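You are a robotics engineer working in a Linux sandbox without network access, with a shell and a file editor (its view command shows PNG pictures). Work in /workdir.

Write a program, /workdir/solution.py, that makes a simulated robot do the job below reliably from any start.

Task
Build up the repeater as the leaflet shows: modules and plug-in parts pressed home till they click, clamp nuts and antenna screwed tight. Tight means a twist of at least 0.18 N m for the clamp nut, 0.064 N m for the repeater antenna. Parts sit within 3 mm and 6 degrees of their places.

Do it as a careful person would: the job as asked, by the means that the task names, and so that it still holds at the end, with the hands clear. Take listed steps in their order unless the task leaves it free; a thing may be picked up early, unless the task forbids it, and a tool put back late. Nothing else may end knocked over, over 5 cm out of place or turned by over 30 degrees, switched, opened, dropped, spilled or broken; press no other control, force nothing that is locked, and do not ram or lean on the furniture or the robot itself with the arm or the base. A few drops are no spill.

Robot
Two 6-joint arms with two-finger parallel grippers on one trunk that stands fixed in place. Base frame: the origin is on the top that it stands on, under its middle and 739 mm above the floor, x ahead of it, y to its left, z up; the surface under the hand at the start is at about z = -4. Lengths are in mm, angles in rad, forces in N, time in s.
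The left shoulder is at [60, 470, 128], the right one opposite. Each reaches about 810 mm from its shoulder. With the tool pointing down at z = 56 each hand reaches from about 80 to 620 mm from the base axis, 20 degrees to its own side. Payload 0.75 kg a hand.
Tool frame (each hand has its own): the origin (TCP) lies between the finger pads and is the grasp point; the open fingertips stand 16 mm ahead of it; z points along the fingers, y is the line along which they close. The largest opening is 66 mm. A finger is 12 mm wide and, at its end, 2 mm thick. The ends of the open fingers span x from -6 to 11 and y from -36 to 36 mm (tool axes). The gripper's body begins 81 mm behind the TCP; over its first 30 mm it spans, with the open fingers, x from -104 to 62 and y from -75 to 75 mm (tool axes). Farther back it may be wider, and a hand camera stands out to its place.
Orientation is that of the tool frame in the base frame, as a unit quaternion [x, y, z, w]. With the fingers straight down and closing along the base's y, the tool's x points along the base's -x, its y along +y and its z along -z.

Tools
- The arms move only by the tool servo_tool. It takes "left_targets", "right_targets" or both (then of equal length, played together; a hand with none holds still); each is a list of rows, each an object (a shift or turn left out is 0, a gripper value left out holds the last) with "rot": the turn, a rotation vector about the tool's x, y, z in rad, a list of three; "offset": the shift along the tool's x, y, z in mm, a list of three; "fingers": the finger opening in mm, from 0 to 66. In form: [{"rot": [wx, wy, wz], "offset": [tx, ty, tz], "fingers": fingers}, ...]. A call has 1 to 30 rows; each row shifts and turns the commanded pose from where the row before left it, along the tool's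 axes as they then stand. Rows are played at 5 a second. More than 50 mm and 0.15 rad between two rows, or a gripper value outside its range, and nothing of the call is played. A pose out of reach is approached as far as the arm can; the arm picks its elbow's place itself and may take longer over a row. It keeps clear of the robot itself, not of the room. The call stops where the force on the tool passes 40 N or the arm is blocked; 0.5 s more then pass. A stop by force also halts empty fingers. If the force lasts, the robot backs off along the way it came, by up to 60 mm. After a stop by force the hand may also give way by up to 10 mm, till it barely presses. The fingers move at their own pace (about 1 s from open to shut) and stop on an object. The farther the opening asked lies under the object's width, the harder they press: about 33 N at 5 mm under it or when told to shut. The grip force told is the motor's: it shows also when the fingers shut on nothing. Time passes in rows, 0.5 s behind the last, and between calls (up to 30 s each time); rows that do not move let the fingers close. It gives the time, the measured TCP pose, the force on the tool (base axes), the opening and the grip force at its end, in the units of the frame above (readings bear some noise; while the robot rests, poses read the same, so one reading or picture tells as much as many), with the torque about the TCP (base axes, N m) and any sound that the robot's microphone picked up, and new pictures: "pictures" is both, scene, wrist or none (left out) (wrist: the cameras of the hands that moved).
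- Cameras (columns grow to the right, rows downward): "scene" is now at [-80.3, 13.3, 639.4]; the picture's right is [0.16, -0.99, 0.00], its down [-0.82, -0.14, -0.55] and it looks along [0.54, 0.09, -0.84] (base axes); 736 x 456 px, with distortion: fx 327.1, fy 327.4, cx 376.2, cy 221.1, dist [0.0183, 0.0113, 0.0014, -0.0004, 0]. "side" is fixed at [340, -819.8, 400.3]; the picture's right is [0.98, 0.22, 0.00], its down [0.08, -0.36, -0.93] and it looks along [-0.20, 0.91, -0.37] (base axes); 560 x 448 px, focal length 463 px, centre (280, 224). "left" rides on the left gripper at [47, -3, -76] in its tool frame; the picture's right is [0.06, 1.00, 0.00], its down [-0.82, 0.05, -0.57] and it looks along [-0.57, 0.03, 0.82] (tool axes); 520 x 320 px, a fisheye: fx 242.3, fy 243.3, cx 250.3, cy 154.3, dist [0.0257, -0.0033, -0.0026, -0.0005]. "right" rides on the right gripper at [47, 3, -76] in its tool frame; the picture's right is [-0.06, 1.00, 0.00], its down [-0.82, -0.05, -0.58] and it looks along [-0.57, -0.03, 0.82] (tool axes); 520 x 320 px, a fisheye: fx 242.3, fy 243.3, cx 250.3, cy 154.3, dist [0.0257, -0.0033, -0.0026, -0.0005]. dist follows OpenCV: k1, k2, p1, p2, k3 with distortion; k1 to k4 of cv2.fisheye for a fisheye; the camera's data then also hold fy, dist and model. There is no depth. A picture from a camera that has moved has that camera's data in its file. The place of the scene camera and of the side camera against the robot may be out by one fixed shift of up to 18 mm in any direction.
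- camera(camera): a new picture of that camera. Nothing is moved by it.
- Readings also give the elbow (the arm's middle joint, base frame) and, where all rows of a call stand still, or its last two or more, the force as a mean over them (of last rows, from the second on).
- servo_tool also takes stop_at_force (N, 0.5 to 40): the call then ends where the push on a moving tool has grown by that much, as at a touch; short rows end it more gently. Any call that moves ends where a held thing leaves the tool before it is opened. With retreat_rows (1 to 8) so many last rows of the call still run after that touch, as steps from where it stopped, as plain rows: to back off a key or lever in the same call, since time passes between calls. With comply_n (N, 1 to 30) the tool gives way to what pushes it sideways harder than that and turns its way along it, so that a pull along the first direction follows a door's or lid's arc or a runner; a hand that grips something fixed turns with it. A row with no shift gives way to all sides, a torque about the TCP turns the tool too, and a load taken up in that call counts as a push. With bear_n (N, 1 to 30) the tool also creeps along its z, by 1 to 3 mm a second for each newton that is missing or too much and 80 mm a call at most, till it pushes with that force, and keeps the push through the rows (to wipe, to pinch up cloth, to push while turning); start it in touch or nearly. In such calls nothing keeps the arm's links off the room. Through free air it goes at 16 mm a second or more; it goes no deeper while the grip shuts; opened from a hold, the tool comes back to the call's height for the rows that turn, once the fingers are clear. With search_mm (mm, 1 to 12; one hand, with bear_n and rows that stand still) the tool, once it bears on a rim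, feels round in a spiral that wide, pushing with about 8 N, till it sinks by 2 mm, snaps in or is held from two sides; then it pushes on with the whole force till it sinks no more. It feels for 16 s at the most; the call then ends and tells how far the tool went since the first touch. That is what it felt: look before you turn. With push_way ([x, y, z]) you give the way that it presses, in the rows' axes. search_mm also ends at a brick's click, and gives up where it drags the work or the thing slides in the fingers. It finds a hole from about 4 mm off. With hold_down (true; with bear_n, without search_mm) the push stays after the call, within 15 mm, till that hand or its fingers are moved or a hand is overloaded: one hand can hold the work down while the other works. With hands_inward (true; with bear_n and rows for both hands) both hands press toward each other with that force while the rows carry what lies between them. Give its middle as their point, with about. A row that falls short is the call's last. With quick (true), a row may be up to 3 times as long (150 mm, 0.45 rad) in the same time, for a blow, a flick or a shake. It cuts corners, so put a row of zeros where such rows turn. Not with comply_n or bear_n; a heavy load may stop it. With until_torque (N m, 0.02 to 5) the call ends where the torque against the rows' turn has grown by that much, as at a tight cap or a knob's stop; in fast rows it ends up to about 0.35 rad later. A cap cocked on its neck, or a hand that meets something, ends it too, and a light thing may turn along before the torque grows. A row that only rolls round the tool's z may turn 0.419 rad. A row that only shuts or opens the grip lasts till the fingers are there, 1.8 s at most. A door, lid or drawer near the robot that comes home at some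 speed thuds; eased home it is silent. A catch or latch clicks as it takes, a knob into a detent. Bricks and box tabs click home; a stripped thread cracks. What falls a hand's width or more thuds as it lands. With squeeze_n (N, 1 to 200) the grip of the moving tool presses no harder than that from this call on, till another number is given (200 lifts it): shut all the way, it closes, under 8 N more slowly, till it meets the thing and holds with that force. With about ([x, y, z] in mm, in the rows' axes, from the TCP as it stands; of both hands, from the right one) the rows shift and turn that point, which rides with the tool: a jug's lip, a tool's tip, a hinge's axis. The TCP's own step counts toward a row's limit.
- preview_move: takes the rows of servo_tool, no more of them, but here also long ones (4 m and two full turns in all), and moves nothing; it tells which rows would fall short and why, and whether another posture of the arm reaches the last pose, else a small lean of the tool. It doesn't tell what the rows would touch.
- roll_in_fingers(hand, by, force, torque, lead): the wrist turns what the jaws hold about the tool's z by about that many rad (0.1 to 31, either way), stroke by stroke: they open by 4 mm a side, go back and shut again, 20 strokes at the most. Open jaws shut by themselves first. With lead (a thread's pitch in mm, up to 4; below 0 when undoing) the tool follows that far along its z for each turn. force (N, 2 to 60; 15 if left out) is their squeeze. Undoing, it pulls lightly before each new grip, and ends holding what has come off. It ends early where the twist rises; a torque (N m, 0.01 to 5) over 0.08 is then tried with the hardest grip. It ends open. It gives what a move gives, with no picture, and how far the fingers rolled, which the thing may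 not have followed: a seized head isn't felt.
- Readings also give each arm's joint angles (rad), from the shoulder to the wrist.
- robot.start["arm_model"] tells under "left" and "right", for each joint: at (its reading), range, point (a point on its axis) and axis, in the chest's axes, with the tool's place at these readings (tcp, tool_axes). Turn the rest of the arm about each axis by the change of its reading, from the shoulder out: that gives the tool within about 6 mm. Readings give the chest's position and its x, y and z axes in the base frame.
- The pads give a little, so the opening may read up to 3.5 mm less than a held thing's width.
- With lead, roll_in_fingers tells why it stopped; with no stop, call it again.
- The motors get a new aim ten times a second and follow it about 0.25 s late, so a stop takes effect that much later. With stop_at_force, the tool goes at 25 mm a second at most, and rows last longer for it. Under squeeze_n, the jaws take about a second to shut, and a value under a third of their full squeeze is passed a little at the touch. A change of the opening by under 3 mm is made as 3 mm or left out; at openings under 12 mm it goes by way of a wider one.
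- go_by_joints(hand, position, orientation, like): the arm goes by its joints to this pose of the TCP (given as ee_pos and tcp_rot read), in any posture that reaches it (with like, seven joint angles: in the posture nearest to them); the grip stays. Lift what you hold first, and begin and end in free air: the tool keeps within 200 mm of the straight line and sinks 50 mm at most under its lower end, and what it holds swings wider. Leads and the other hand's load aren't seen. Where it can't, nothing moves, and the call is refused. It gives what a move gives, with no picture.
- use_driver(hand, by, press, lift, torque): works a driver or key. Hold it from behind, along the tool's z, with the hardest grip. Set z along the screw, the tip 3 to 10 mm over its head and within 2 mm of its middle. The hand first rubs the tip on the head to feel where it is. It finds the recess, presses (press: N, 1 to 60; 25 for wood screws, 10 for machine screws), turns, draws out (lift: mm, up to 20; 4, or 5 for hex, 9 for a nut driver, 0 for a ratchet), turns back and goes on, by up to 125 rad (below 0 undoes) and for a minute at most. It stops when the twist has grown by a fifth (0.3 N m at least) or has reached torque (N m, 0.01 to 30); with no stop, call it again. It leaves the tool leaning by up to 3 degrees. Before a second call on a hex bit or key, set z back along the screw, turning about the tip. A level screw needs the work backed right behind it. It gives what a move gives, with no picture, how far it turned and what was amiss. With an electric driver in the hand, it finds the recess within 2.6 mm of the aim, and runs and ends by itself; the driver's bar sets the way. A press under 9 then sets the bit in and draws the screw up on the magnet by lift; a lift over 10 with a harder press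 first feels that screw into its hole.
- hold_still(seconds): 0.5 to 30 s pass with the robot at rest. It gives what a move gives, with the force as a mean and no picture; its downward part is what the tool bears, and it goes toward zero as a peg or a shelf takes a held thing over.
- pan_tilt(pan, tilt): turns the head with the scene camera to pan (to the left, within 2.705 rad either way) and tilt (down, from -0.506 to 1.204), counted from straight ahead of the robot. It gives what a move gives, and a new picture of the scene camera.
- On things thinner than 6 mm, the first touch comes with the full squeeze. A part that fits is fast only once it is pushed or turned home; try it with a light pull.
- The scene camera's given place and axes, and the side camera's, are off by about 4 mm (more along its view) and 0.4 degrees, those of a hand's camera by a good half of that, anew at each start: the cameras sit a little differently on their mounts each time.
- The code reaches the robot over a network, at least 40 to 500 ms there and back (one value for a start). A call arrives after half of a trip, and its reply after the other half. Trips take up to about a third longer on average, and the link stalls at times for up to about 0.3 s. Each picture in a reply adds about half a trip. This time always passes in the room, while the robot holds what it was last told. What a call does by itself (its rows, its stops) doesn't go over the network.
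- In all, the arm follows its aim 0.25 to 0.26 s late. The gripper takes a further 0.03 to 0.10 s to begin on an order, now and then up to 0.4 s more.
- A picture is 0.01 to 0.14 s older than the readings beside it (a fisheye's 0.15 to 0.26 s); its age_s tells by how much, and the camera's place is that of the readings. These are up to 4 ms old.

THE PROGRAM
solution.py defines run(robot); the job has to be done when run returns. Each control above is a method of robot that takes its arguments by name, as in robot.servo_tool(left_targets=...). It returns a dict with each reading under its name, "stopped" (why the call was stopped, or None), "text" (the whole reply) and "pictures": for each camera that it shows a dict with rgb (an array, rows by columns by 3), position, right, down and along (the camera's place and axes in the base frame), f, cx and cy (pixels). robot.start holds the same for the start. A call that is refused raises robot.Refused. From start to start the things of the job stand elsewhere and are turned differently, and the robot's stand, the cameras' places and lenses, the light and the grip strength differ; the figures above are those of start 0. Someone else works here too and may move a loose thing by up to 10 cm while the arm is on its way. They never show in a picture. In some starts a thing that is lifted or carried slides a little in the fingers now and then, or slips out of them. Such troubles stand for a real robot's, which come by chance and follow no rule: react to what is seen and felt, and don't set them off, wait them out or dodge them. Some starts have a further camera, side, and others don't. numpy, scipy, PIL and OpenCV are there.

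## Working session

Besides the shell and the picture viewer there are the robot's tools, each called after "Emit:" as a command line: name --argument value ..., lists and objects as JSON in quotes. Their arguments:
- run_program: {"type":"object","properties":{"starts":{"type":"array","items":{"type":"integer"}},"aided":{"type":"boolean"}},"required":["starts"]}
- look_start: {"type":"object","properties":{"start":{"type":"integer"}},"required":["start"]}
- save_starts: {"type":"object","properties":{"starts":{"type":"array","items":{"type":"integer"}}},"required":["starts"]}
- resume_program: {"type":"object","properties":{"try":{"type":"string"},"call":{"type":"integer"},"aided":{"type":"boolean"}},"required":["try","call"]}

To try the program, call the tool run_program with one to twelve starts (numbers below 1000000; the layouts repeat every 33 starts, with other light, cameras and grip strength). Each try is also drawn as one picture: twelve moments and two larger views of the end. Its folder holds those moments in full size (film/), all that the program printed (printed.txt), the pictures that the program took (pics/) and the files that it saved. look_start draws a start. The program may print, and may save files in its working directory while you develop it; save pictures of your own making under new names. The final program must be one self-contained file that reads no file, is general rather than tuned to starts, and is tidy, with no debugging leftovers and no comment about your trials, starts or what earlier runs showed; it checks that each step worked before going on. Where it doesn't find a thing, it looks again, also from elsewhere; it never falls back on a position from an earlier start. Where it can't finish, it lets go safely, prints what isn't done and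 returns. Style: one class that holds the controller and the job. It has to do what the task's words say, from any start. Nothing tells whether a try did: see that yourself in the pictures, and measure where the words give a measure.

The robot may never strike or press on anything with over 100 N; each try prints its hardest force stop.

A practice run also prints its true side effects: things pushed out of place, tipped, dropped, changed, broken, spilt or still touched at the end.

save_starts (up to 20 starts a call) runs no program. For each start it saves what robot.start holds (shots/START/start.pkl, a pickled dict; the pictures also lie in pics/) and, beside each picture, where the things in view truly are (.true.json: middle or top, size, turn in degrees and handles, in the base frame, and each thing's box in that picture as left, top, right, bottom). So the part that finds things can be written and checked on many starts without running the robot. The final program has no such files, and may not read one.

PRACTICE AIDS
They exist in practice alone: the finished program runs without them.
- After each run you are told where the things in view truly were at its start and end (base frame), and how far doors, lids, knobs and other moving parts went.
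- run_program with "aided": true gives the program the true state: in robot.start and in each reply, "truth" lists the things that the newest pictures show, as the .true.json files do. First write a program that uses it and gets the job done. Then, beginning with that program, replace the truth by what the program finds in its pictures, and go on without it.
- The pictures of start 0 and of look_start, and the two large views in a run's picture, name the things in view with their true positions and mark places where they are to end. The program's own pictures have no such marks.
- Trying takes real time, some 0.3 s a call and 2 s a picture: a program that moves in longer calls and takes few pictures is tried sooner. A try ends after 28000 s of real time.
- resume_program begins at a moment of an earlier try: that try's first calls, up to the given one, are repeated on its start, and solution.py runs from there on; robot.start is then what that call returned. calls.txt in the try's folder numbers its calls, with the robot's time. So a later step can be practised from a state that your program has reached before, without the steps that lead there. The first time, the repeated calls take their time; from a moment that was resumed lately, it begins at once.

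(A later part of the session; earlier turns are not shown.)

```bash
cd /workdir && cat src/p5_kit.py src/p5b_find.py
```

```text
def pinches(frame, width, points, angles, depths, final=True, cost=0.0, tip=FINGER_TIP):
    """Grasps that close along a frame's y, come from its z turned by an angle, and reach a depth past a point.

    Each row holds the tool's pose in the part's frame, the width, a cost and whether the part can be
    seated from it. Earlier points and depths are preferred.
    """
    rows = []
    for (i, point), angle, (k, depth), flip in itertools.product(enumerate(points), angles, enumerate(depths), (0, np.pi)):
        pose = (shift(*point) @ frame @ turn("y", np.pi + angle * DEG) @ turn("z", flip) @ shift(*(depth * EZ - tip)))
        rows.append(np.r_[pose.ravel(), width, cost + 0.35 * i + 0.3 * k, final])
    return np.array(rows)


def fits_hand(shape, rows):
    """Which grasps keep the hand off the part, and the fingertips too when it stands off."""
    poses, body = rows[:, :16].reshape(-1, 4, 4), [(shape, np.eye(4))]
    return ((clearance(balls_at(poses, HAND_BALLS), body) > 8)
            & (clearance(balls_at(poses, finger_balls(rows[0, 16] + 4)), body) > 1)
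            & (clearance(balls_at(poses @ shift(z=-STANDOFF), finger_balls(0)), body) > 6))


STANDOFF = 48.0
ACROSS_X, ACROSS_Y, ACROSS_Z = turn("z", np.pi / 2), np.eye(4), turn("x", np.pi / 2)
UPRIGHT, UPSIDE_DOWN = np.eye(4), turn("x", np.pi)
ON_BACK, ON_FRONT = turn("x", -np.pi / 2), turn("x", np.pi / 2)
ON_LEFT, ON_RIGHT = turn("y", -np.pi / 2), turn("y", np.pi / 2)


def part_of(name, kind, paint, shape, seat, depth, grasps, rests, turns, spots=()):
    """A part of the kit: its seat in the chassis's frame, how deep it goes in, and in how many turns it looks alike."""
    low, high = np.min(shape.boxes, (0, 1)), np.max(shape.boxes, (0, 1))
    corners = np.array(list(itertools.product(*zip(low, high))))
    skin = np.array(list(itertools.product(*(np.linspace(a, b, int((b - a) / 16) + 2) for a, b in zip(low, high)))))
    middle, grasps = (low + high) / 2, np.vstack([rows[fits_hand(shape, rows)] for rows in grasps])
    slant = np.arccos(unit(place(grasps[:, :16].reshape(-1, 4, 4), HAND_CAMERA))[:, 2]) / DEG
    views = 0.04 * np.maximum(abs(slant - 34) - 16, 0) + 5 * (slant > 55)
    return Record(
        proud=10.0 if kind == "module" else 2.0, lift=75.0 if kind == "module" else 40.0, name=name, kind=kind, paint=paint, model=shape, seat=shift(*seat), depth=depth, spots=np.reshape(spots, (-1, 7)),
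        middle=middle, size=high - low, top=high[2], balls=np.c_[skin, np.zeros(len(skin))],
        rests=[shift(z=-place(rest, corners - middle)[:, 2].min()) @ rest @ shift(*-middle) for rest in rests],
        twins=turn("z", np.arange(turns) * 2 * np.pi / turns),
        grasps=Record(poses=grasps[:, :16].reshape(-1, 4, 4), widths=grasps[:, 16], costs=grasps[:, 17],
                      final=grasps[:, 18] > 0, views=views),
        stands=[], holder=None, pose=None, seated=False)


def module(name, paint, slot):
    body = block(32, 119.3, 2.5, 59.9, paint, 0.9)
    body.edges = body.edges[body.edges[:, 8] > -0.5]
    at_foot = body.edges[:, 11] < -0.5
    body.edges[at_foot, 9:12] = -body.edges[at_foot, 6:9]
    body.boxes = solid((-16, -60, 0), (16, 60, 60)).boxes
    pieces = [body, oblong(at(0, 32.7, 60), 24.8, 6.3, "dark"), oblong(at(0, -60, 46.1), 29.8, 9.3, "light", up=EZ)]
    pieces += [disc(at(x, -60, z), 4, "light", EZ) for x in (-11, 11) for z in (34.1, 55)]
    pieces += [oblong(at(16 * side, 0, 30), 70.2, 30.3, "light", side * EY, EZ) for side in (-1, 1)]
    pieces += [disc(at(x, LINK_Y, 60), 5.3, "dark") for x in (-9, 9) if abs(BAYS[paint] + x) < 80]
    pieces += [oblong(at(0, FRONT_Y, 60), *slot, "dark"),
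               rod(4.3, 60, 70, "light", y=REAR_Y) if paint == "green" else oblong(at(0, REAR_Y, 60), *slot, "dark")]
    spots = [(x, 60 * side, z, 0, side, 0, side) for x in (-8, -4, 0, 4, 8) for z in (44, 48) for side in (-1, 1)]
    spots += [(x, y, 30 + 30 * side, 0, 0, side, side) for x in (-8, 8) for y in (-38, -25, 0, 25, 42) for side in (-1, 1)]
    grasps = [pinches(ACROSS_X, 32, [(0, 0, 42), (0, -18, 42), (0, 18, 42)], range(-180, 180, 10), [3]),
              pinches(ACROSS_Z, 60, [(0, -4, 30), (0, -30, 30), (0, 34, 30)], range(0, 360, 10), [3, -4], final=False)]
    return part_of(name, "module", paint, model(*pieces), (BAYS[paint], 0, BAY_FLOOR), CHASSIS_TOP - BAY_FLOOR, grasps,
                   [ON_LEFT, ON_RIGHT, UPRIGHT, UPSIDE_DOWN, ON_BACK, ON_FRONT], 1, spots)


def plug(name, kind, paint, shape, x, y, body, depth):
    """A flat plug-in part; its frame lies under the middle of its body."""
    width, thickness, height = body
    span = height if kind == "link" else height + depth
    grasps = [pinches(ACROSS_X, width, [(0, 0, height - d) for d in (11, 8.5, 6)], np.arange(-135, 136, 7.5), [4, 2, 0]),
              pinches(ACROSS_Y, thickness, [(0, 0, height - 12)], range(-30, 31, 15), [0], cost=0.3),
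              pinches(ACROSS_Z, span, [(0, 0, height - span / 2)], range(0, 360, 15), [3, 1], final=False, cost=1.5)]
    part = part_of(name, kind, paint, shape, (x, y, MODULE_TOP), depth, grasps, [ON_BACK, ON_LEFT, UPSIDE_DOWN], 2)
    part.rests, part.stands = part.rests[:1], part.rests[1:] + [UPRIGHT]
    return part


def link(name, paint, x):
    shape = model(block(43.8, 11.7, 0, 19.8, paint, 2.3), *(rod(4.2, -9.7, 0, "gold", x) for x in (-17, 17)))
    return plug(name, "link", paint, shape, x, LINK_Y, (44, 12, 20), 10)


def fuse(name, y):
    shape = model(block(25.8, 9, 0, 19.9, "beige", 1), block(20.3, 3.7, -8, 1.5, "light", 1.5))
    return plug(name, "fuse", "beige", shape, BAYS["red"], y, (26, 9, 20), 8)


def crystal(name, paint, bay, y):
    flange = [oblong(at(0, 5.7 * side, 1), 20.7, 2.9, "light", -side * EX, EZ) for side in (-1, 1)]
    shape = model(block(19.5, 10.3, -0.5, 23.4, paint, 2.5), *flange, block(12, 5.7, -8.4, 1, "gold", 1.5),
                  solid((-10, -5.5, 0), (10, 5.5, 2)))
    return plug(name, "crystal", paint, shape, BAYS[bay], y, (20, 11, 24), 8)


def plan_key():
    shape = model(block(18, 9.2, 0, 34.2, "red", 2.5), block(12, 5.7, -8.4, 1, "gold", 1.5))
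    part = plug("plan key", "key", "red", shape, BAYS["green"], FRONT_Y, (18, 9, 34), 8)
    part.holder = TRAY_AT + (90, -80, 0)
    return part


def knob():
    grasps = [pinches(ACROSS_X, 20, [(0, 0, 9)], np.arange(-180, 180, 7.5), [4, 1])]
    return part_of("squelch knob", "knob", "dark", model(rod(19.3, 0, 17.6, "dark")), (BAYS["green"], REAR_Y, MODULE_TOP), 10,
                   grasps, [UPRIGHT, ON_BACK], 24)


def nut(name, x):
    shape = model(disc(at(0, 0, 14), 24.9, "light"), disc(at(0, 0, 14), 6, "dark"), solid((-12.5, -12.5, 0), (12.5, 12.5, 14)))
    grasps = [pinches(ACROSS_X, 25, [(0, 0, 7)], [0], [3.5], tip=FINGER_TIP * EZ),
              pinches(ACROSS_X, 25, [(0, 0, 7)], range(-45, 46, 15), [2], final=False, cost=0.3)]
    return part_of(name, "nut", "light", shape, (x, POST_Y, MODULE_TOP + 10), STUD_TOP - MODULE_TOP - 10, grasps, [UPRIGHT], 24)


def antenna():
    shape = model(rod(12.3, 12, 84, "dark"), rod(15, 0, 12, "dark"))
    grasps = [pinches(ACROSS_X, 12, [(0, 0, 64)], [0], [0], tip=FINGER_TIP * EZ)]
    part = part_of("antenna", "antenna", "dark", shape, SOCKET, 9, grasps, [ON_BACK], 24)
    part.stands, part.holder = [shift(z=-12)], TRAY_AT + (90, 80, 0)
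    return part


def clamp_bar():
    shape = model(oblong(at(0, 0, 10), 256, 16, "light"), solid((-128, -8, 0), (128, 8, 10)),
                  *(disc(at(x, 0, 10), 6.6, "dark") for x in (-POST_X, POST_X)))
    grasps = [pinches(ACROSS_Y, 16, [(0, 0, 5), (-15, 0, 5), (15, 0, 5)], range(-30, 31, 10), [2.5, 1])]
    return part_of("clamp bar", "bar", "light", shape, (0, POST_Y, MODULE_TOP), STUD_TOP - MODULE_TOP, grasps, [UPRIGHT], 2)


LINK_Y, FRONT_Y, REAR_Y = -48, -16, 14


def kit():
    """The parts in the leaflet's order."""
    return [module("power module", "red", (21.4, 4.5)), module("receiver module", "blue", (12.7, 6.1)),
            module("control module", "green", (12.7, 6.1)), module("transmitter module", "yellow", (12.7, 6.1)),
            clamp_bar(), nut("left clamp nut", -POST_X), nut("right clamp nut", POST_X),
            link("orange link", "orange", -52), link("white link", "light", 0), link("black link", "dark", 52),
            fuse("rear fuse", REAR_Y), fuse("front fuse", FRONT_Y),
            crystal("teal crystal", "teal", "blue", REAR_Y), crystal("purple crystal", "purple", "blue", FRONT_Y),
            crystal("brown crystal", "brown", "yellow", REAR_Y), crystal("pink crystal", "pink", "yellow", FRONT_Y),
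            knob(), plan_key(), antenna()]


RESTING, LEANING = np.array([3, 3, 0.9, 0.01, 0.01, 0.08]), np.array([3, 3, 2.5, 0.2, 0.2, 0.1])
GRID = 4.0


def glance(view, shape, pose, reach, hiders=(), plane=(EX, EY)):
    """Slides a model in a plane by up to the reach; gives the best agreement with the picture, and its pose."""
    line = outline(sight_of(view, shape, pose, hiders=hiders))
    if len(line.pixels) < 8:
        return 0.0, pose
    pitch = 2.0 / np.median(norm(line.flow[:, 0, :3]))
    steps = np.arange(-int(reach / pitch), int(reach / pitch) + 1) * pitch
    slides = np.stack(np.meshgrid(steps, steps), -1).reshape(-1, 2) @ plane
    skip = 1 + len(line.pixels) // 90
    scores = agreement(view, line, np.tensordot(slides @ view.pose[:3, :3], line.flow[::skip, :, :3], (1, 2)), skip)
    return scores.max() / (line.weights.sum() + 3), shift(*slides[scores.argmax()]) @ pose


def markings(view, part, pose, hiders):
    """How well the painted and the bare spots bear out a module's front and its top, each from -1 to 1."""
    points, normals = place(pose, part.spots[:, :3]), part.spots[:, 3:6] @ pose[:3, :3].T
    pixels, eye, bare = pixels_of(view, points), view.pose[:3, 3], chroma((100, 96, 82))
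    seen = (dot(unit(eye - points), normals) > 0.25) & lookup(view.clear, pixels) & unhidden(eye, points, hiders)
    strength = ((chroma(sample(view.soft, pixels[None])[0]) - bare) / (chroma(PAINTS[part.paint]) - bare)).real
    votes, axes = seen * np.clip((strength - 0.23) / 0.14, -1, 1) * part.spots[:, 6], abs(part.spots[:, 4:6])
    return votes @ axes / (1 + seen @ axes)


def coloured(view, part, pose):
    """The share of the part's body that shows its paint."""
    low, high = part.model.boxes[0]
    pixels = pixels_of(view, place(pose, low + (high - low) * np.array(list(itertools.product(*[(0.1, 0.37, 0.63, 0.9)] * 3)))))
    paint = chroma(PAINTS[part.paint] or (100, 98, 93))
    off = chroma(sample(view.soft, pixels[None])[0]) - paint
    ratio, seen = 1 + off / paint, lookup(view.clear, pixels)
    alike = (abs(off) < 0.055) | ((abs(np.angle(ratio)) < 0.22) & (abs(ratio) > 0.5) & (abs(ratio) < 1.5))
    return (alike & seen).sum() / (seen.sum() + 1)


def refit(view, part, pose, spread, hiders=(), tries=2):
    """The part's pose near a guess; the spread is that of shifts of its middle and of turns about it."""
    middle, back = pose @ shift(*part.middle), shift(*-part.middle)
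    result = fit(lambda x: [sight_of(view, part.model, nudged(middle, x) @ back, hiders=hiders)], spread, tries)
    result.pose = nudged(middle, result.x) @ back
    return result


def best_of(view, part, poses, reach, spread, hiders=(), plane=(EX, EY), unlikely=lambda pose: 0):
    """The best fit from the few poses that look likeliest at a glance."""
    guesses = sorted((glance(view, part.model, pose, reach, hiders, plane) for pose in poses),
                     key=lambda guess: unlikely(guess[1]) - guess[0])
    return max((refit(view, part, pose, spread, hiders, 0) for _, pose in guesses[:5]),
               key=lambda result: result.share - unlikely(result.pose))


def recognise(view, part, feet, reach, hiders=(), guesses=()):
    """The likeliest way for the part to rest near one of some points on its supports."""
    boxlike, poses = part.kind == "module", list(guesses)
    for foot, rest in itertools.product(feet, part.rests[::1 + boxlike] + part.stands):
        turns = 2 if boxlike else len(part.twins) if abs(rest[2, 2]) > 0.9 else 1
        poses += list(shift(*foot) @ turn("z", np.arange(0, 6.28 / turns, min(0.27, 12 / part.size.max()))) @ rest)

    def unlikely(pose):
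        return 0.15 * (part.holder is None and max(pose[2, :3] @ rest[2, :3] for rest in part.rests) < 0.7)

    best = best_of(view, part, poses, reach, RESTING, hiders, unlikely=unlikely)
    if best.share < 0.75:
        leaning = refit(view, part, best.pose, LEANING, hiders, 3)
        best = leaning if leaning.share > best.share + 0.15 else best
    if boxlike:
        flips = [best.pose @ shift(z=30) @ turn(axis, np.pi) @ shift(z=-30) for axis in "xyz"]
        results = [best] + [refit(view, part, flip, RESTING, hiders, 0) for flip in flips]
        best = max(results, key=lambda result: result.share + 0.15 * markings(view, part, result.pose, hiders).sum())
    best.share *= min(1, 0.4 + 1.5 * coloured(view, part, best.pose))
    best.sure = not boxlike or markings(view, part, best.pose, hiders).min() > 0.45
    return best


def on_top(points, supports):
    """The points, raised or lowered to the highest of the (model, pose) supports at each."""
    level = np.full(points.shape[:-1], -np.inf)
    for shape, pose in supports:
        x, y, _ = np.moveaxis(place(inverse(pose), points), -1, 0)
        for low, high in shape.boxes:
            over = (x > low[0]) & (x < high[0]) & (y > low[1]) & (y < high[1])
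            level[over] = np.maximum(level[over], pose[2, 3] + high[2])
    return np.concatenate([points[..., :2], level[..., None]], -1)


def drape(view, ground, hiders):
    """The view's colours on a grid of points, and how much each of them counts."""
    points = place(inverse(view.pose), ground)
    pixels = project(view, points)
    seen = lookup(view.clear, pixels) & (points[..., 2] > 0)
    seen[seen] = unhidden(view.pose[:3, 3], ground[seen], hiders)
    steepness = (view.pose[2, 3] - ground[..., 2]) / norm(points)
    return sample(view.soft, pixels), np.float32(seen * np.maximum(steepness - 0.3, 0) * (300 / norm(points)) ** 2)


def paint_map(drapes, ground, paint):
    """How much each point of the grid stands out in the paint from its surroundings at the same height."""
    total, tiers = 0, np.digitize(ground[..., 2] - ground[..., 2].min(), [5, 15, 30, 60])
    for colours, weights in drapes:
        level = np.float32(likeness(colours, paint))
        for tier in np.unique(tiers) if PAINTS[paint] is None or paint in ("beige", "brown") else ():
            some = np.float32((tiers == tier) & (weights > 0))
            level -= some * cv2.blur(level * some, (31, 31)) / (cv2.blur(some, (31, 31)) + 1e-6)
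        total += weights * np.clip(level, 0, 1.5)
    return total / (sum(weights for _, weights in drapes) + 0.01)


def blobs(image, part, count):
    """The cells of a paint map in which the part's footprint stands out most."""
    width, length = np.sort(part.size)[1:] / 2 / GRID
    x, y = np.mgrid[(slice(-int(length) - 4, int(length) + 5),) * 2]
    score = np.zeros_like(image)
    for yaw in np.arange(0, np.pi, min(0.5, 0.6 * width / length)):
        out = np.maximum(abs(x * np.cos(yaw) + y * np.sin(yaw)) - length, abs(y * np.cos(yaw) - x * np.sin(yaw)) - width)
        inner, ring = out < 0, (out > 1) & (out < 4)
        score = np.maximum(score, cv2.filter2D(image, -1, inner / inner.sum() - 0.8 * ring / ring.sum()))
    peaks = np.argwhere((score == ndimage.maximum_filter(score, int(width + length) + 1)) & (score > 0.06))
    return peaks[np.argsort(-score[tuple(peaks.T)])[:count]]


def find_grip(view, part, tool, grip, expected):
    """How a part sits in the fingers. If it fits worse than expected where it sat, it is sought where it may have slid."""
    spread = np.kron(np.eye(2), tool[:3, :3]) * [1.5, 0.6, 1.5, 0.012, 0.02, 0.012]
    result = refit(view, part, tool @ grip, spread)
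    if result.share > expected - 0.08 and result.strain < 2.5:
        return result
    x, z, angle = (a.ravel() for a in np.meshgrid(range(-18, 19, 6), range(-12, 25, 6), np.arange(-24, 25, 8) * DEG))
    pivot = tool @ shift(*PAD)
    poses = pivot @ shift(x, 0, z) @ turn("y", angle) @ shift(*-PAD) @ grip
    poses = poses[(abs(place(inverse(poses), pivot[:3, 3]) - part.middle) < part.size / 2 + 7).all(1)]

    def unlikely(pose):
        step = step_of(inverse(pivot) @ pose @ inverse(grip) @ shift(*PAD))
        return 0.004 * norm(step[:3]) + 0.4 * norm(step[3:])

    slid = best_of(view, part, poses, 3.5, spread * [2, 1, 2, 1, 2.5, 1], plane=tool[:3, :3:2].T, unlikely=unlikely)
    return slid if slid.share - unlikely(slid.pose) > result.share - unlikely(result.pose) + 0.03 else result
```

```bash
cd /workdir && cat src/p6_class.py src/p6b_search.py
```

```text
# ---------------------------------------------------------------- the job

# What the pictures calibrate: the joints' zeros, the cameras' mounts, the bench's and the chassis's place.
ZEROS = {"left": slice(0, 6), "right": slice(6, 12)}
MOUNTS = {"left": slice(12, 18), "right": slice(18, 24)}
BENCH_PLACE, CHASSIS_PLACE = slice(24, 28), slice(28, 31)
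FIRST_DOUBT = np.r_[[0.012, 0.012, 0.012, 0.035, 0.035, 0.035] * 2, [2, 2, 2, 0.004, 0.004, 0.004] * 2,
                    12, 12, 6, 0.04, 7, 7, 0.03]
DRIFT = np.r_[[0.0003] * 12, [0.03, 0.03, 0.03, 0.0001, 0.0001, 0.0001] * 2, 0.02, 0.02, 0.02, 0, 0.15, 0.15, 0.001]
OPEN, PICK_GAPE, SEAT_GAPE = 66.0, 12.0, 3.0
REGRASP, ATTEMPTS = 4.0, 3
PLUGS = ("link", "fuse", "crystal", "knob", "key")
TORQUES = {"nut": 0.18, "antenna": 0.064}
# Points of the bench that each hand looks at in a survey, and its bearing in degrees.
OUTLOOKS = {"right": [(330, -150, 0), (150, 30, 180), (300, 160, 120), (420, 10, 90)],
            "left": [(60, -150, 0), (20, 80, 180), (-60, 0, -90), (-150, -140, -90), (-280, 80, -60), (-450, 0, 0)]}


class RepeaterJob:
    """Drives the robot and builds the repeater."""

    def __init__(self, robot):
        self.robot, self.reading = robot, robot.start
        self.state, self.doubt = np.zeros(len(FIRST_DOUBT)), np.diag(FIRST_DOUBT ** 2)
        self.aims = dict.fromkeys(HANDS)
        self.senses = {hand: np.zeros(6) for hand in HANDS}
        self.push, self.clicked = 0.0, False
        self.goals = {}
        self.mounts = {}
        self.parts = kit()
        self.held = self.grip = self.busy = None

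    # ------------------------------------------------------------ where things are

    def read_pose(self, hand):
        return pose_of(self.reading[f"{hand}_ee_pos"], Rotation.from_quat(self.reading[f"{hand}_tcp_rot"]).as_matrix())

    def joints(self, hand):
        return joints_for(hand, self.read_pose(hand)) + self.state[ZEROS[hand]]

    def tool(self, hand):
        return tool_at(hand, self.joints(hand))

    def opening(self, hand):
        return self.reading[f"{hand}_grip_width"]

    def bench(self, state=None):
        x, y, z, yaw = (self.state if state is None else state)[BENCH_PLACE]
        return shift(x, y, z) @ turn("z", yaw)

    def chassis(self, state=None):
        x, y, yaw = (self.state if state is None else state)[CHASSIS_PLACE]
        return self.bench(state) @ shift(x, y) @ turn("z", yaw)

    def bodies(self, without=None):
        """Everything that stands in the way, as (model, pose) pairs."""
        bench = self.bench()
        fixed = [(shape, bench) for shape in (TABLE, TRAY, ROOM, OTHER_KIT)]
        fixed += [(CHASSIS, self.chassis()), (LEAFLET, bench @ LEAFLET_AT), (STAND, np.eye(4))]
        return fixed + [(part.model, part.pose) for part in self.parts
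                        if part.pose is not None and part is not without and part is not self.held]

    def hiders(self, without=None):
        """What may hide things from a camera, as (model, pose) pairs."""
        return [(CHASSIS, self.chassis()), (TRAY, self.bench())] + [
            (part.model, part.pose) for part in self.parts if part.pose is not None and part is not without]

    def room_at(self, hand, joints, width, bodies):
        """How much room the arm has at each of these joint angles; less than none beyond their range."""
        _, fore, tool = arm_frames(hand, joints)
        balls = [balls_at(tool, np.r_[HAND_BALLS, finger_balls(width)]), balls_at(fore, FOREARM_BALLS)]
        if self.held:
            balls.append(balls_at(tool @ self.grip, self.held.balls))
        reachable = (joint_room(joints) > -0.13) & (abs(joints_for(hand, tool) - joints).max(-1) < 0.01)
        return np.where(reachable, clearance(np.concatenate(balls, -2), bodies), -99)

    # ------------------------------------------------------------ moving

    def play(self, hand, path, fingers=None, push=0.0, **options):
        """Moves along true joint angles, one row each, and ends pushing down with about this force."""
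        if self.aims[hand] is None:
            self.take_aim(hand)
        rows = []
        for goal, self.push in zip(path, np.linspace(self.push, push, len(path) + 1)[1:]):
            self.senses[hand] = np.clip(self.senses[hand] + (goal - self.goals[hand]) / 0.0007, -1, 1)
            self.goals[hand] = goal
            for pose in between(self.aims[hand], self.aim_for(hand, goal), 49, 0.148):
                step = step_of(inverse(self.aims[hand]) @ pose)
                if norm(step[:3]) < 0.6 and norm(step[3:]) < 0.006:
                    rows.append({})
                else:
                    rows.append({"offset": step[:3].tolist(), "rot": step[3:].tolist()})
                    self.aims[hand] = pose
        if fingers is not None:
            rows[0]["fingers"] = float(fingers)
        chunks = np.array_split(rows, (len(rows) + 29) // 30)
        for chunk in chunks:
            extra = options if chunk is chunks[-1] else {**options, "pictures": "none"}
            self.command("servo_tool", **{f"{hand}_targets": list(chunk)}, **extra)
            if self.reading["stopped"]:
                raise RuntimeError(self.reading["stopped"])

    def command(self, control, **arguments):
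        """Calls a control and keeps its reply. After a stop the commanded poses are the measured ones."""
        self.reading = getattr(self.robot, control)(**arguments)
        self.clicked |= any("heard" in line and ("snap" in line or "click" in line)
                            for line in self.reading["text"].splitlines())
        if self.reading["stopped"]:
            self.push = 0.0
            for hand in HANDS:
                self.aims[hand], self.goals[hand] = self.read_pose(hand), self.joints(hand)

    def aim_for(self, hand, goal):
        """The pose to command so that the joints, with their sag and friction, come to the goal."""
        sag = sag_of(hand, goal, self.push)
        trail = (FRICTION + FRICTION_SHARE * abs(sag)) * self.senses[hand]
        return tool_at(hand, goal - self.state[ZEROS[hand]] - sag + trail)

    def take_aim(self, hand):
        """Sets the commanded pose, from which rows count, to a known one."""
        self.goals[hand], self.senses[hand] = self.joints(hand), np.zeros(6)
        aim = self.aims[hand] = self.aim_for(hand, self.goals[hand])
        self.command("go_by_joints", hand=hand, position=aim[:3, 3].tolist(), like=list(self.reading[f"{hand}_joint angles"]),
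                     orientation=Rotation.from_matrix(aim[:3, :3]).as_quat().tolist())

    def trim(self, hand):
        """Learns from where a move through free air ended; gives by how much it missed."""
        miss = difference(self.tool(hand), tool_at(hand, self.goals[hand]))
        gain = np.clip(norm(miss * [1, 1, 1, 150, 150, 150]) / 7, 0.3, 0.9)
        self.aims[hand] = nudged(self.aims[hand], gain * miss)
        return norm(miss[:3])

    def route(self, hand, goal):
        """The shortest free path of joint angles to the goal, by way of some postures around the straight one."""
        if joint_room(goal) < -0.1:
            raise RuntimeError("out of reach")
        ends, bodies, width = np.array([self.joints(hand), goal]), self.bodies(), self.opening(hand)
        tools, rooms = tool_at(hand, ends), self.room_at(hand, ends, width, bodies)

        def free(start, end):
            dense = np.linspace(start, end, 2 * len(joint_path(start, end)) + 1)
            away = norm(tool_at(hand, dense)[:, None, :3, 3] - tools[:, :3, 3])
            return (self.room_at(hand, dense, width, bodies) >= np.minimum((rooms - 1.5 + 0.15 * away).min(1), 15)).all()

        scatter = np.random.default_rng(0).random((3, 150, 6))
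        near = ends[0] + scatter[0] * (goal - ends[0]) + scatter[1] - 0.5 + scatter[2, :, :1] * (0, -0.7, 0, 0, 0, 0)
        near = np.vstack([joints_for(hand, shift(z=z) @ tools) for z in (40, 90, 160)] + [PARKED, near])
        near = np.clip(near, JOINTS_LOW, JOINTS_HIGH)
        stops = np.r_[ends, near[self.room_at(hand, near, width, bodies) > 8]]
        lengths, tested = rows_for(stops[:, None] - stops) + 3, set()
        for _ in range(400):
            before, way = csgraph.dijkstra(lengths, indices=1, return_predecessors=True)[1], [0]
            if before[0] < 0:
                break
            while way[-1] != 1:
                way.append(before[way[-1]])
            legs = list(zip(way, way[1:]))
            blocked = [(a, b) for a, b in legs if (a, b) not in tested and not free(stops[a], stops[b])]
            if not blocked:
                return np.vstack([[*joint_path(stops[a], stops[b]), stops[b]] for a, b in legs])
            tested.update(legs)
            for a, b in blocked:
                lengths[a, b] = lengths[b, a] = 0
        raise RuntimeError("no free way for the arm")

    def travel(self, hand, goal, **options):
        """Takes a hand to these joint angles, after the other one has made room."""
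        if self.busy != hand:
            self.park()
        self.busy = hand
        self.play(hand, [*self.route(hand, goal), goal], **options)
        self.trim(hand)

    def glide(self, hand, pose, stride=12, rests=0, **options):
        """Moves the tool straight to a pose, by the stride in each row."""
        path = joints_for(hand, between(tool_at(hand, self.goals[hand]), pose, stride))
        if joint_room(path).min() < -0.1:
            raise RuntimeError("out of reach")
        self.play(hand, [*path] + [path[-1]] * rests, **options)

    def relax(self, hand, push=0.0):
        """Lets the arm rest where it is, so that it does not spring when the fingers open."""
        self.goals[hand], self.senses[hand] = self.joints(hand), np.zeros(6)
        self.play(hand, [self.goals[hand]] * 2, push=push)

    def fingers(self, hand, width, **options):
        self.command("servo_tool", **{f"{hand}_targets": [{"fingers": float(width)}, {}]}, **options)

    # ------------------------------------------------------------ seeing

    def camera_of(self, view, state, jitter=np.zeros(6)):
        """The true pose of a view's camera by a calibration."""
        if view.hand is None:
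            return nudged(view.given, jitter)
        tool = tool_at(view.hand, view.joints + state[ZEROS[view.hand]] + jitter)
        return tool @ nudged(self.mounts[view.hand], state[MOUNTS[view.hand]])

    def last_view(self, camera):
        """The view of the last reply, with the robot's own parts marked as not clear."""
        view = make_view(self.reading["pictures"][camera])
        view.hand, view.given = camera if camera in HANDS else None, view.pose
        if view.hand:
            view.joints = joints_for(camera, self.read_pose(camera))
            view.pose = self.camera_of(view, self.state)
            if self.held:
                self.held.pose = self.tool(camera) @ self.grip
            corners = place(inverse(view.pose) @ self.tool(camera), finger_corners(self.opening(camera), FINGER[:, 0]))
            cover(view, np.concatenate([corners[:, 1:], corners[:, :-1]], 2).reshape(-1, 8, 3), 3)
        return view

    def register(self, view, tries=3):
        """Finds the view's true pose by the chassis and the tray, and learns from it."""
        size = len(self.state)
        self.doubt = self.doubt + np.diag(DRIFT ** 2)
        root = np.diag(np.r_[np.zeros(size), [0.0008] * 6 if view.hand else [7, 7, 7, 0.007, 0.007, 0.007]])
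        root[:size, :size] = np.linalg.cholesky(self.doubt)
        hiders = self.hiders()
        modules = [(part, self.hiders(part)) for part in self.parts if part.seated and part.kind == "module"]

        def sights_at(x):
            state = self.state + x[:size]
            camera, chassis = self.camera_of(view, state, x[size:]), self.chassis(state)
            return [sight_of(view, CHASSIS, chassis, camera, hiders[1:]),
                    sight_of(view, TRAY, self.bench(state), camera, hiders[:1] + hiders[2:]),
                    *(sight_of(view, part.model, chassis @ part.seat, camera, others) for part, others in modules)]

        result = fit(sights_at, root, tries)
        good = result.share > 0.55 and result.found.sum() > 40
        if good:
            self.state, self.doubt = self.state + result.x[:size], result.cov[:size, :size]
            view.pose = self.camera_of(view, self.state, result.x[size:])
            for part in self.parts:
                part.pose = self.chassis() @ part.seat if part.seated else part.pose
        return good

    def find_mounts(self):
        """Finds where each hand's camera sits by the fingers in its first picture."""
        for hand in HANDS:
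            view = make_view(self.reading["pictures"][hand])
            mount = self.mounts[hand] = inverse(self.read_pose(hand)) @ view.pose
            fingers, own = fingers_model(self.opening(hand)), MOUNTS[hand]
            result = fit(lambda x: [sight_of(view, fingers, np.eye(4), nudged(mount, x))], FIRST_DOUBT[own])
            if result.share > 0.6:
                self.state[own], self.doubt[own, own] = result.x, result.cov

    def find_bench(self, view):
        """Finds the dark chassis beside the light tray."""
        x, y = np.meshgrid(np.arange(-160, 441, 4), np.arange(-120, 121, 4))
        pattern = np.float32((abs(x - TRAY_AT[0]) < 120) & (abs(y - TRAY_AT[1]) < 105)) - ((abs(x) < 135) & (abs(y) < 75))
        xs, ys, best = np.arange(-700, 900, 4), np.arange(0, 760, 4), 0
        for yaw in np.arange(-120, -59, 3) * DEG:
            frame = shift(z=20) @ turn("z", yaw)
            plan = likeness(plan_of(view, frame, xs, ys)[0], "light")
            _, score, _, (i, j) = cv2.minMaxLoc(cv2.matchTemplate(plan, pattern, cv2.TM_CCOEFF_NORMED))
            if score > best:
                best, self.state[BENCH_PLACE] = score, (*place(frame, at(xs[i] + 160, ys[j] + 120, -25)), yaw)
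        return best > 0.4 and self.register(view, 6)

    def park(self):
        """Takes the arms out of the way."""
        for hand in HANDS:
            if hand not in self.goals:
                start = self.joints(hand)
                raised = start - (0, 0.2, 0, 0, 0, 0)
                self.play(hand, np.r_[joint_path(start, raised), joint_path(raised, PARKED)], fingers=OPEN)
        if self.busy:
            self.travel(self.busy, PARKED, fingers=OPEN)
            self.busy = None

    def look_at(self, hands, point, distance, side=EZ, bearing=None, without=None):
        """Takes a picture of a point, from as near to the given side as an arm can; None if none can."""
        yaw, pitch, roll, farther = (a.ravel() for a in np.meshgrid(
            np.arange(0, 360, 20) * DEG, np.arange(-72, 49, 12) * DEG, (-0.4, 0, 0.4), (0, 40, 90)))
        gaze, reach = at(-np.sin(20 * DEG), 0, np.cos(20 * DEG)), distance + farther
        poses = shift(*point) @ turn("z", yaw) @ turn("y", np.pi - pitch) @ turn("x", roll)
        sides = -poses[:, :3, :3] @ gaze
        poses = poses @ shift(*-(HAND_CAMERA + np.outer(reach, gaze)).T)
        cost = 8 * norm(sides - unit(side)) + abs(roll) + 0.04 * farther + (0 if bearing is None else abs(wrap(yaw - bearing)))
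        options, bodies = [], self.bodies()
        for hand in hands:
            joints = joints_for(hand, poses)
            costs = (cost + 0.3 * abs(joints - self.joints(hand)).sum(1) + 0.01 * norm(point - SHOULDERS[hand]))
            order = [k for k in np.argsort(costs) if joint_room(joints[k]) > 0]
            for batch in np.array_split(order, len(order) // 60 + 1) if order else ():
                rays = point + sides[batch, None] * np.linspace(15, reach[batch], 20).T[..., None]
                good = batch[(self.room_at(hand, joints[batch], OPEN, bodies) > 18)
                             & (clearance(np.concatenate([rays, 0 * rays[..., :1]], -1), self.bodies(without)) > 2)]
                if len(good):
                    options.append((costs[good[0]], hand, joints[good[0]]))
                    break
        if not options:
            return None
        _, hand, joints = min(options)
        self.travel(hand, joints, fingers=OPEN, pictures="wrist")
        view = self.last_view(hand)
        self.register(view)
        return view

    # ------------------------------------------------------------ finding the parts

    def supports(self):
        return [(TABLE, self.bench()), *self.hiders()[:2],
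                *((part.model, part.pose) for part in self.parts if part.seated and part.kind == "module")]

    def feet(self, part, point):
        """Points near this one at each height at which the part may rest there."""
        around = point + 0.4 * np.median(part.size) * np.array([0 * EX, EX, -EX, EY, -EY])
        levels = np.unique(on_top(around, self.supports())[:, 2])
        return [at(*point[:2], z) for z in (levels[-1] + (0, BAR_REST) if part.kind == "bar" else levels)]

    def survey(self):
        """Looks the whole bench over with the head's camera and the hands'."""
        self.park()
        self.command("pan_tilt", pan=0.1, tilt=1.1)
        scene = self.last_view("scene")
        if self.state[BENCH_PLACE].any():
            self.register(scene)
        elif not self.find_bench(scene):
            raise RuntimeError("the chassis and the tray are not seen")
        views = [self.look_at([hand], place(self.bench(), at(x, y, 10)), 300, bearing=bearing * DEG)
                 for hand, outlooks in OUTLOOKS.items() for x, y, bearing in outlooks]
        for view in filter(None, views):
            view.pose = self.camera_of(view, self.state)
        return [scene, *filter(None, views)]

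    def search(self, parts, views, ruled_out=()):
        """Gives each of these parts the pose that the views bear out best, or none."""
        for part in parts:
            part.pose = None
        x, y = np.meshgrid(np.arange(-600, 720, GRID), np.arange(-420, 360, GRID))
        ground = on_top(place(self.bench(), np.dstack([x, y, 0 * x])), self.supports())
        parts = sorted(parts, key=lambda part: (part.size.max() < 100, part.holder is None, PAINTS[part.paint] is None,
                                                -part.size.max()))
        for height, group in itertools.groupby(parts, lambda part: 22 if part.size.max() > 100 else 8):
            drapes = [drape(view, ground + height * EZ, self.bodies()[1:]) for view in views]
            for part in group:
                cells, best = list(blobs(paint_map(drapes, ground, part.paint), part, 16)), 0.4
                if part.holder is not None:
                    cells.insert(0, np.unravel_index(np.hypot(x - part.holder[0], y - part.holder[1]).argmin(), x.shape))
                cells = [(i, j) for i, j in cells if all(norm(ground[i, j, :2] - point[:2]) > 22 for point in ruled_out)
                         and clearance(np.r_[ground[i, j] + height * EZ, 0][None], self.hiders()[2:]) > 2]
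                for (rank, (i, j)), choice in itertools.product(enumerate(cells), range(min(len(views), 2))):
                    if best > 0.8 - 0.02 * rank:
                        break
                    view = views[np.argsort([-weights[i - 2:i + 3, j - 2:j + 3].sum() for _, weights in drapes])[choice]]
                    result = recognise(view, part, self.feet(part, ground[i, j]), 1.3 * height, self.hiders(part))
                    if result.share - 0.01 * rank > best:
                        best, part.pose = result.share - 0.01 * rank + 0.04, result.pose

    def inspect(self, part, views):
        """Looks closely at a part where it is thought to be, and finds how it lies."""
        point, side, looks = place(part.pose, part.middle), EZ, []
        for _ in range(5):
            view = self.look_at(HANDS, point, 125 + part.size.max() / 2, side, without=part)
            if view is None:
                break
            views.append(view)
            result = recognise(view, part, self.feet(part, point), 14, self.hiders(part), [part.pose])
            if result.share < 0.5:
                break
            part.pose = result.pose
            if result.sure or self.in_seat(part):
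                self.check_neighbours(part, view)
                return True
            point = place(part.pose, part.middle)
            corners = np.array(list(itertools.product((-1, 1), (-1.3, 1.3), (-1, 1)))) @ part.pose[:3, :3].T
            toward = unit(SHOULDERS[view.hand] - point) - sum(looks)
            side = max(corners[corners[:, 2] > 0], key=lambda corner: corner[:2] @ toward[:2])
            looks.append(1.3 * unit(side))
        return False

    def check_neighbours(self, part, view):
        """Brings the poses of the other loose parts in a close view up to date."""
        for other in self.parts:
            if other is part or other.seated or other.pose is None or norm((other.pose - view.pose)[:3, 3]) > 260:
                continue
            last, result = other.pose, refit(view, other, other.pose, RESTING * 1.5, self.hiders(other))
            if result.sought[0] > 20 and result.share > 0.55:
                other.pose = result.pose
            elif result.sought[0] > 20 and result.share < 0.3:
                self.search([other], [view])
                if other.pose is None or norm((other.pose - last)[:3, 3]) > 130:
                    other.pose = last

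    def locate(self, part):
        """Finds a part: where it was last, else nearby, else anywhere on the bench."""
        views, ruled_out, last = [], [], part.pose

        def found(tries):
            for _ in range(tries * any(views)):
                self.search([part], list(filter(None, views)), ruled_out)
                if part.pose is None or self.inspect(part, views):
                    return part.pose is not None
                ruled_out.append(place(part.pose, part.middle))
            return False

        if last is not None:
            if self.inspect(part, views):
                return
            point = on_top(place(last, part.middle[None]), self.supports())[0]
            views += [self.look_at(HANDS, point, 260, bearing=bearing) for bearing in (-1.6, 1.6)]
            if found(1):
                return
        views[:] = self.survey()
        self.search([other for other in self.parts if not other.seated], views)
        if not found(4):
            part.pose = None
            raise RuntimeError("it is not seen")
```

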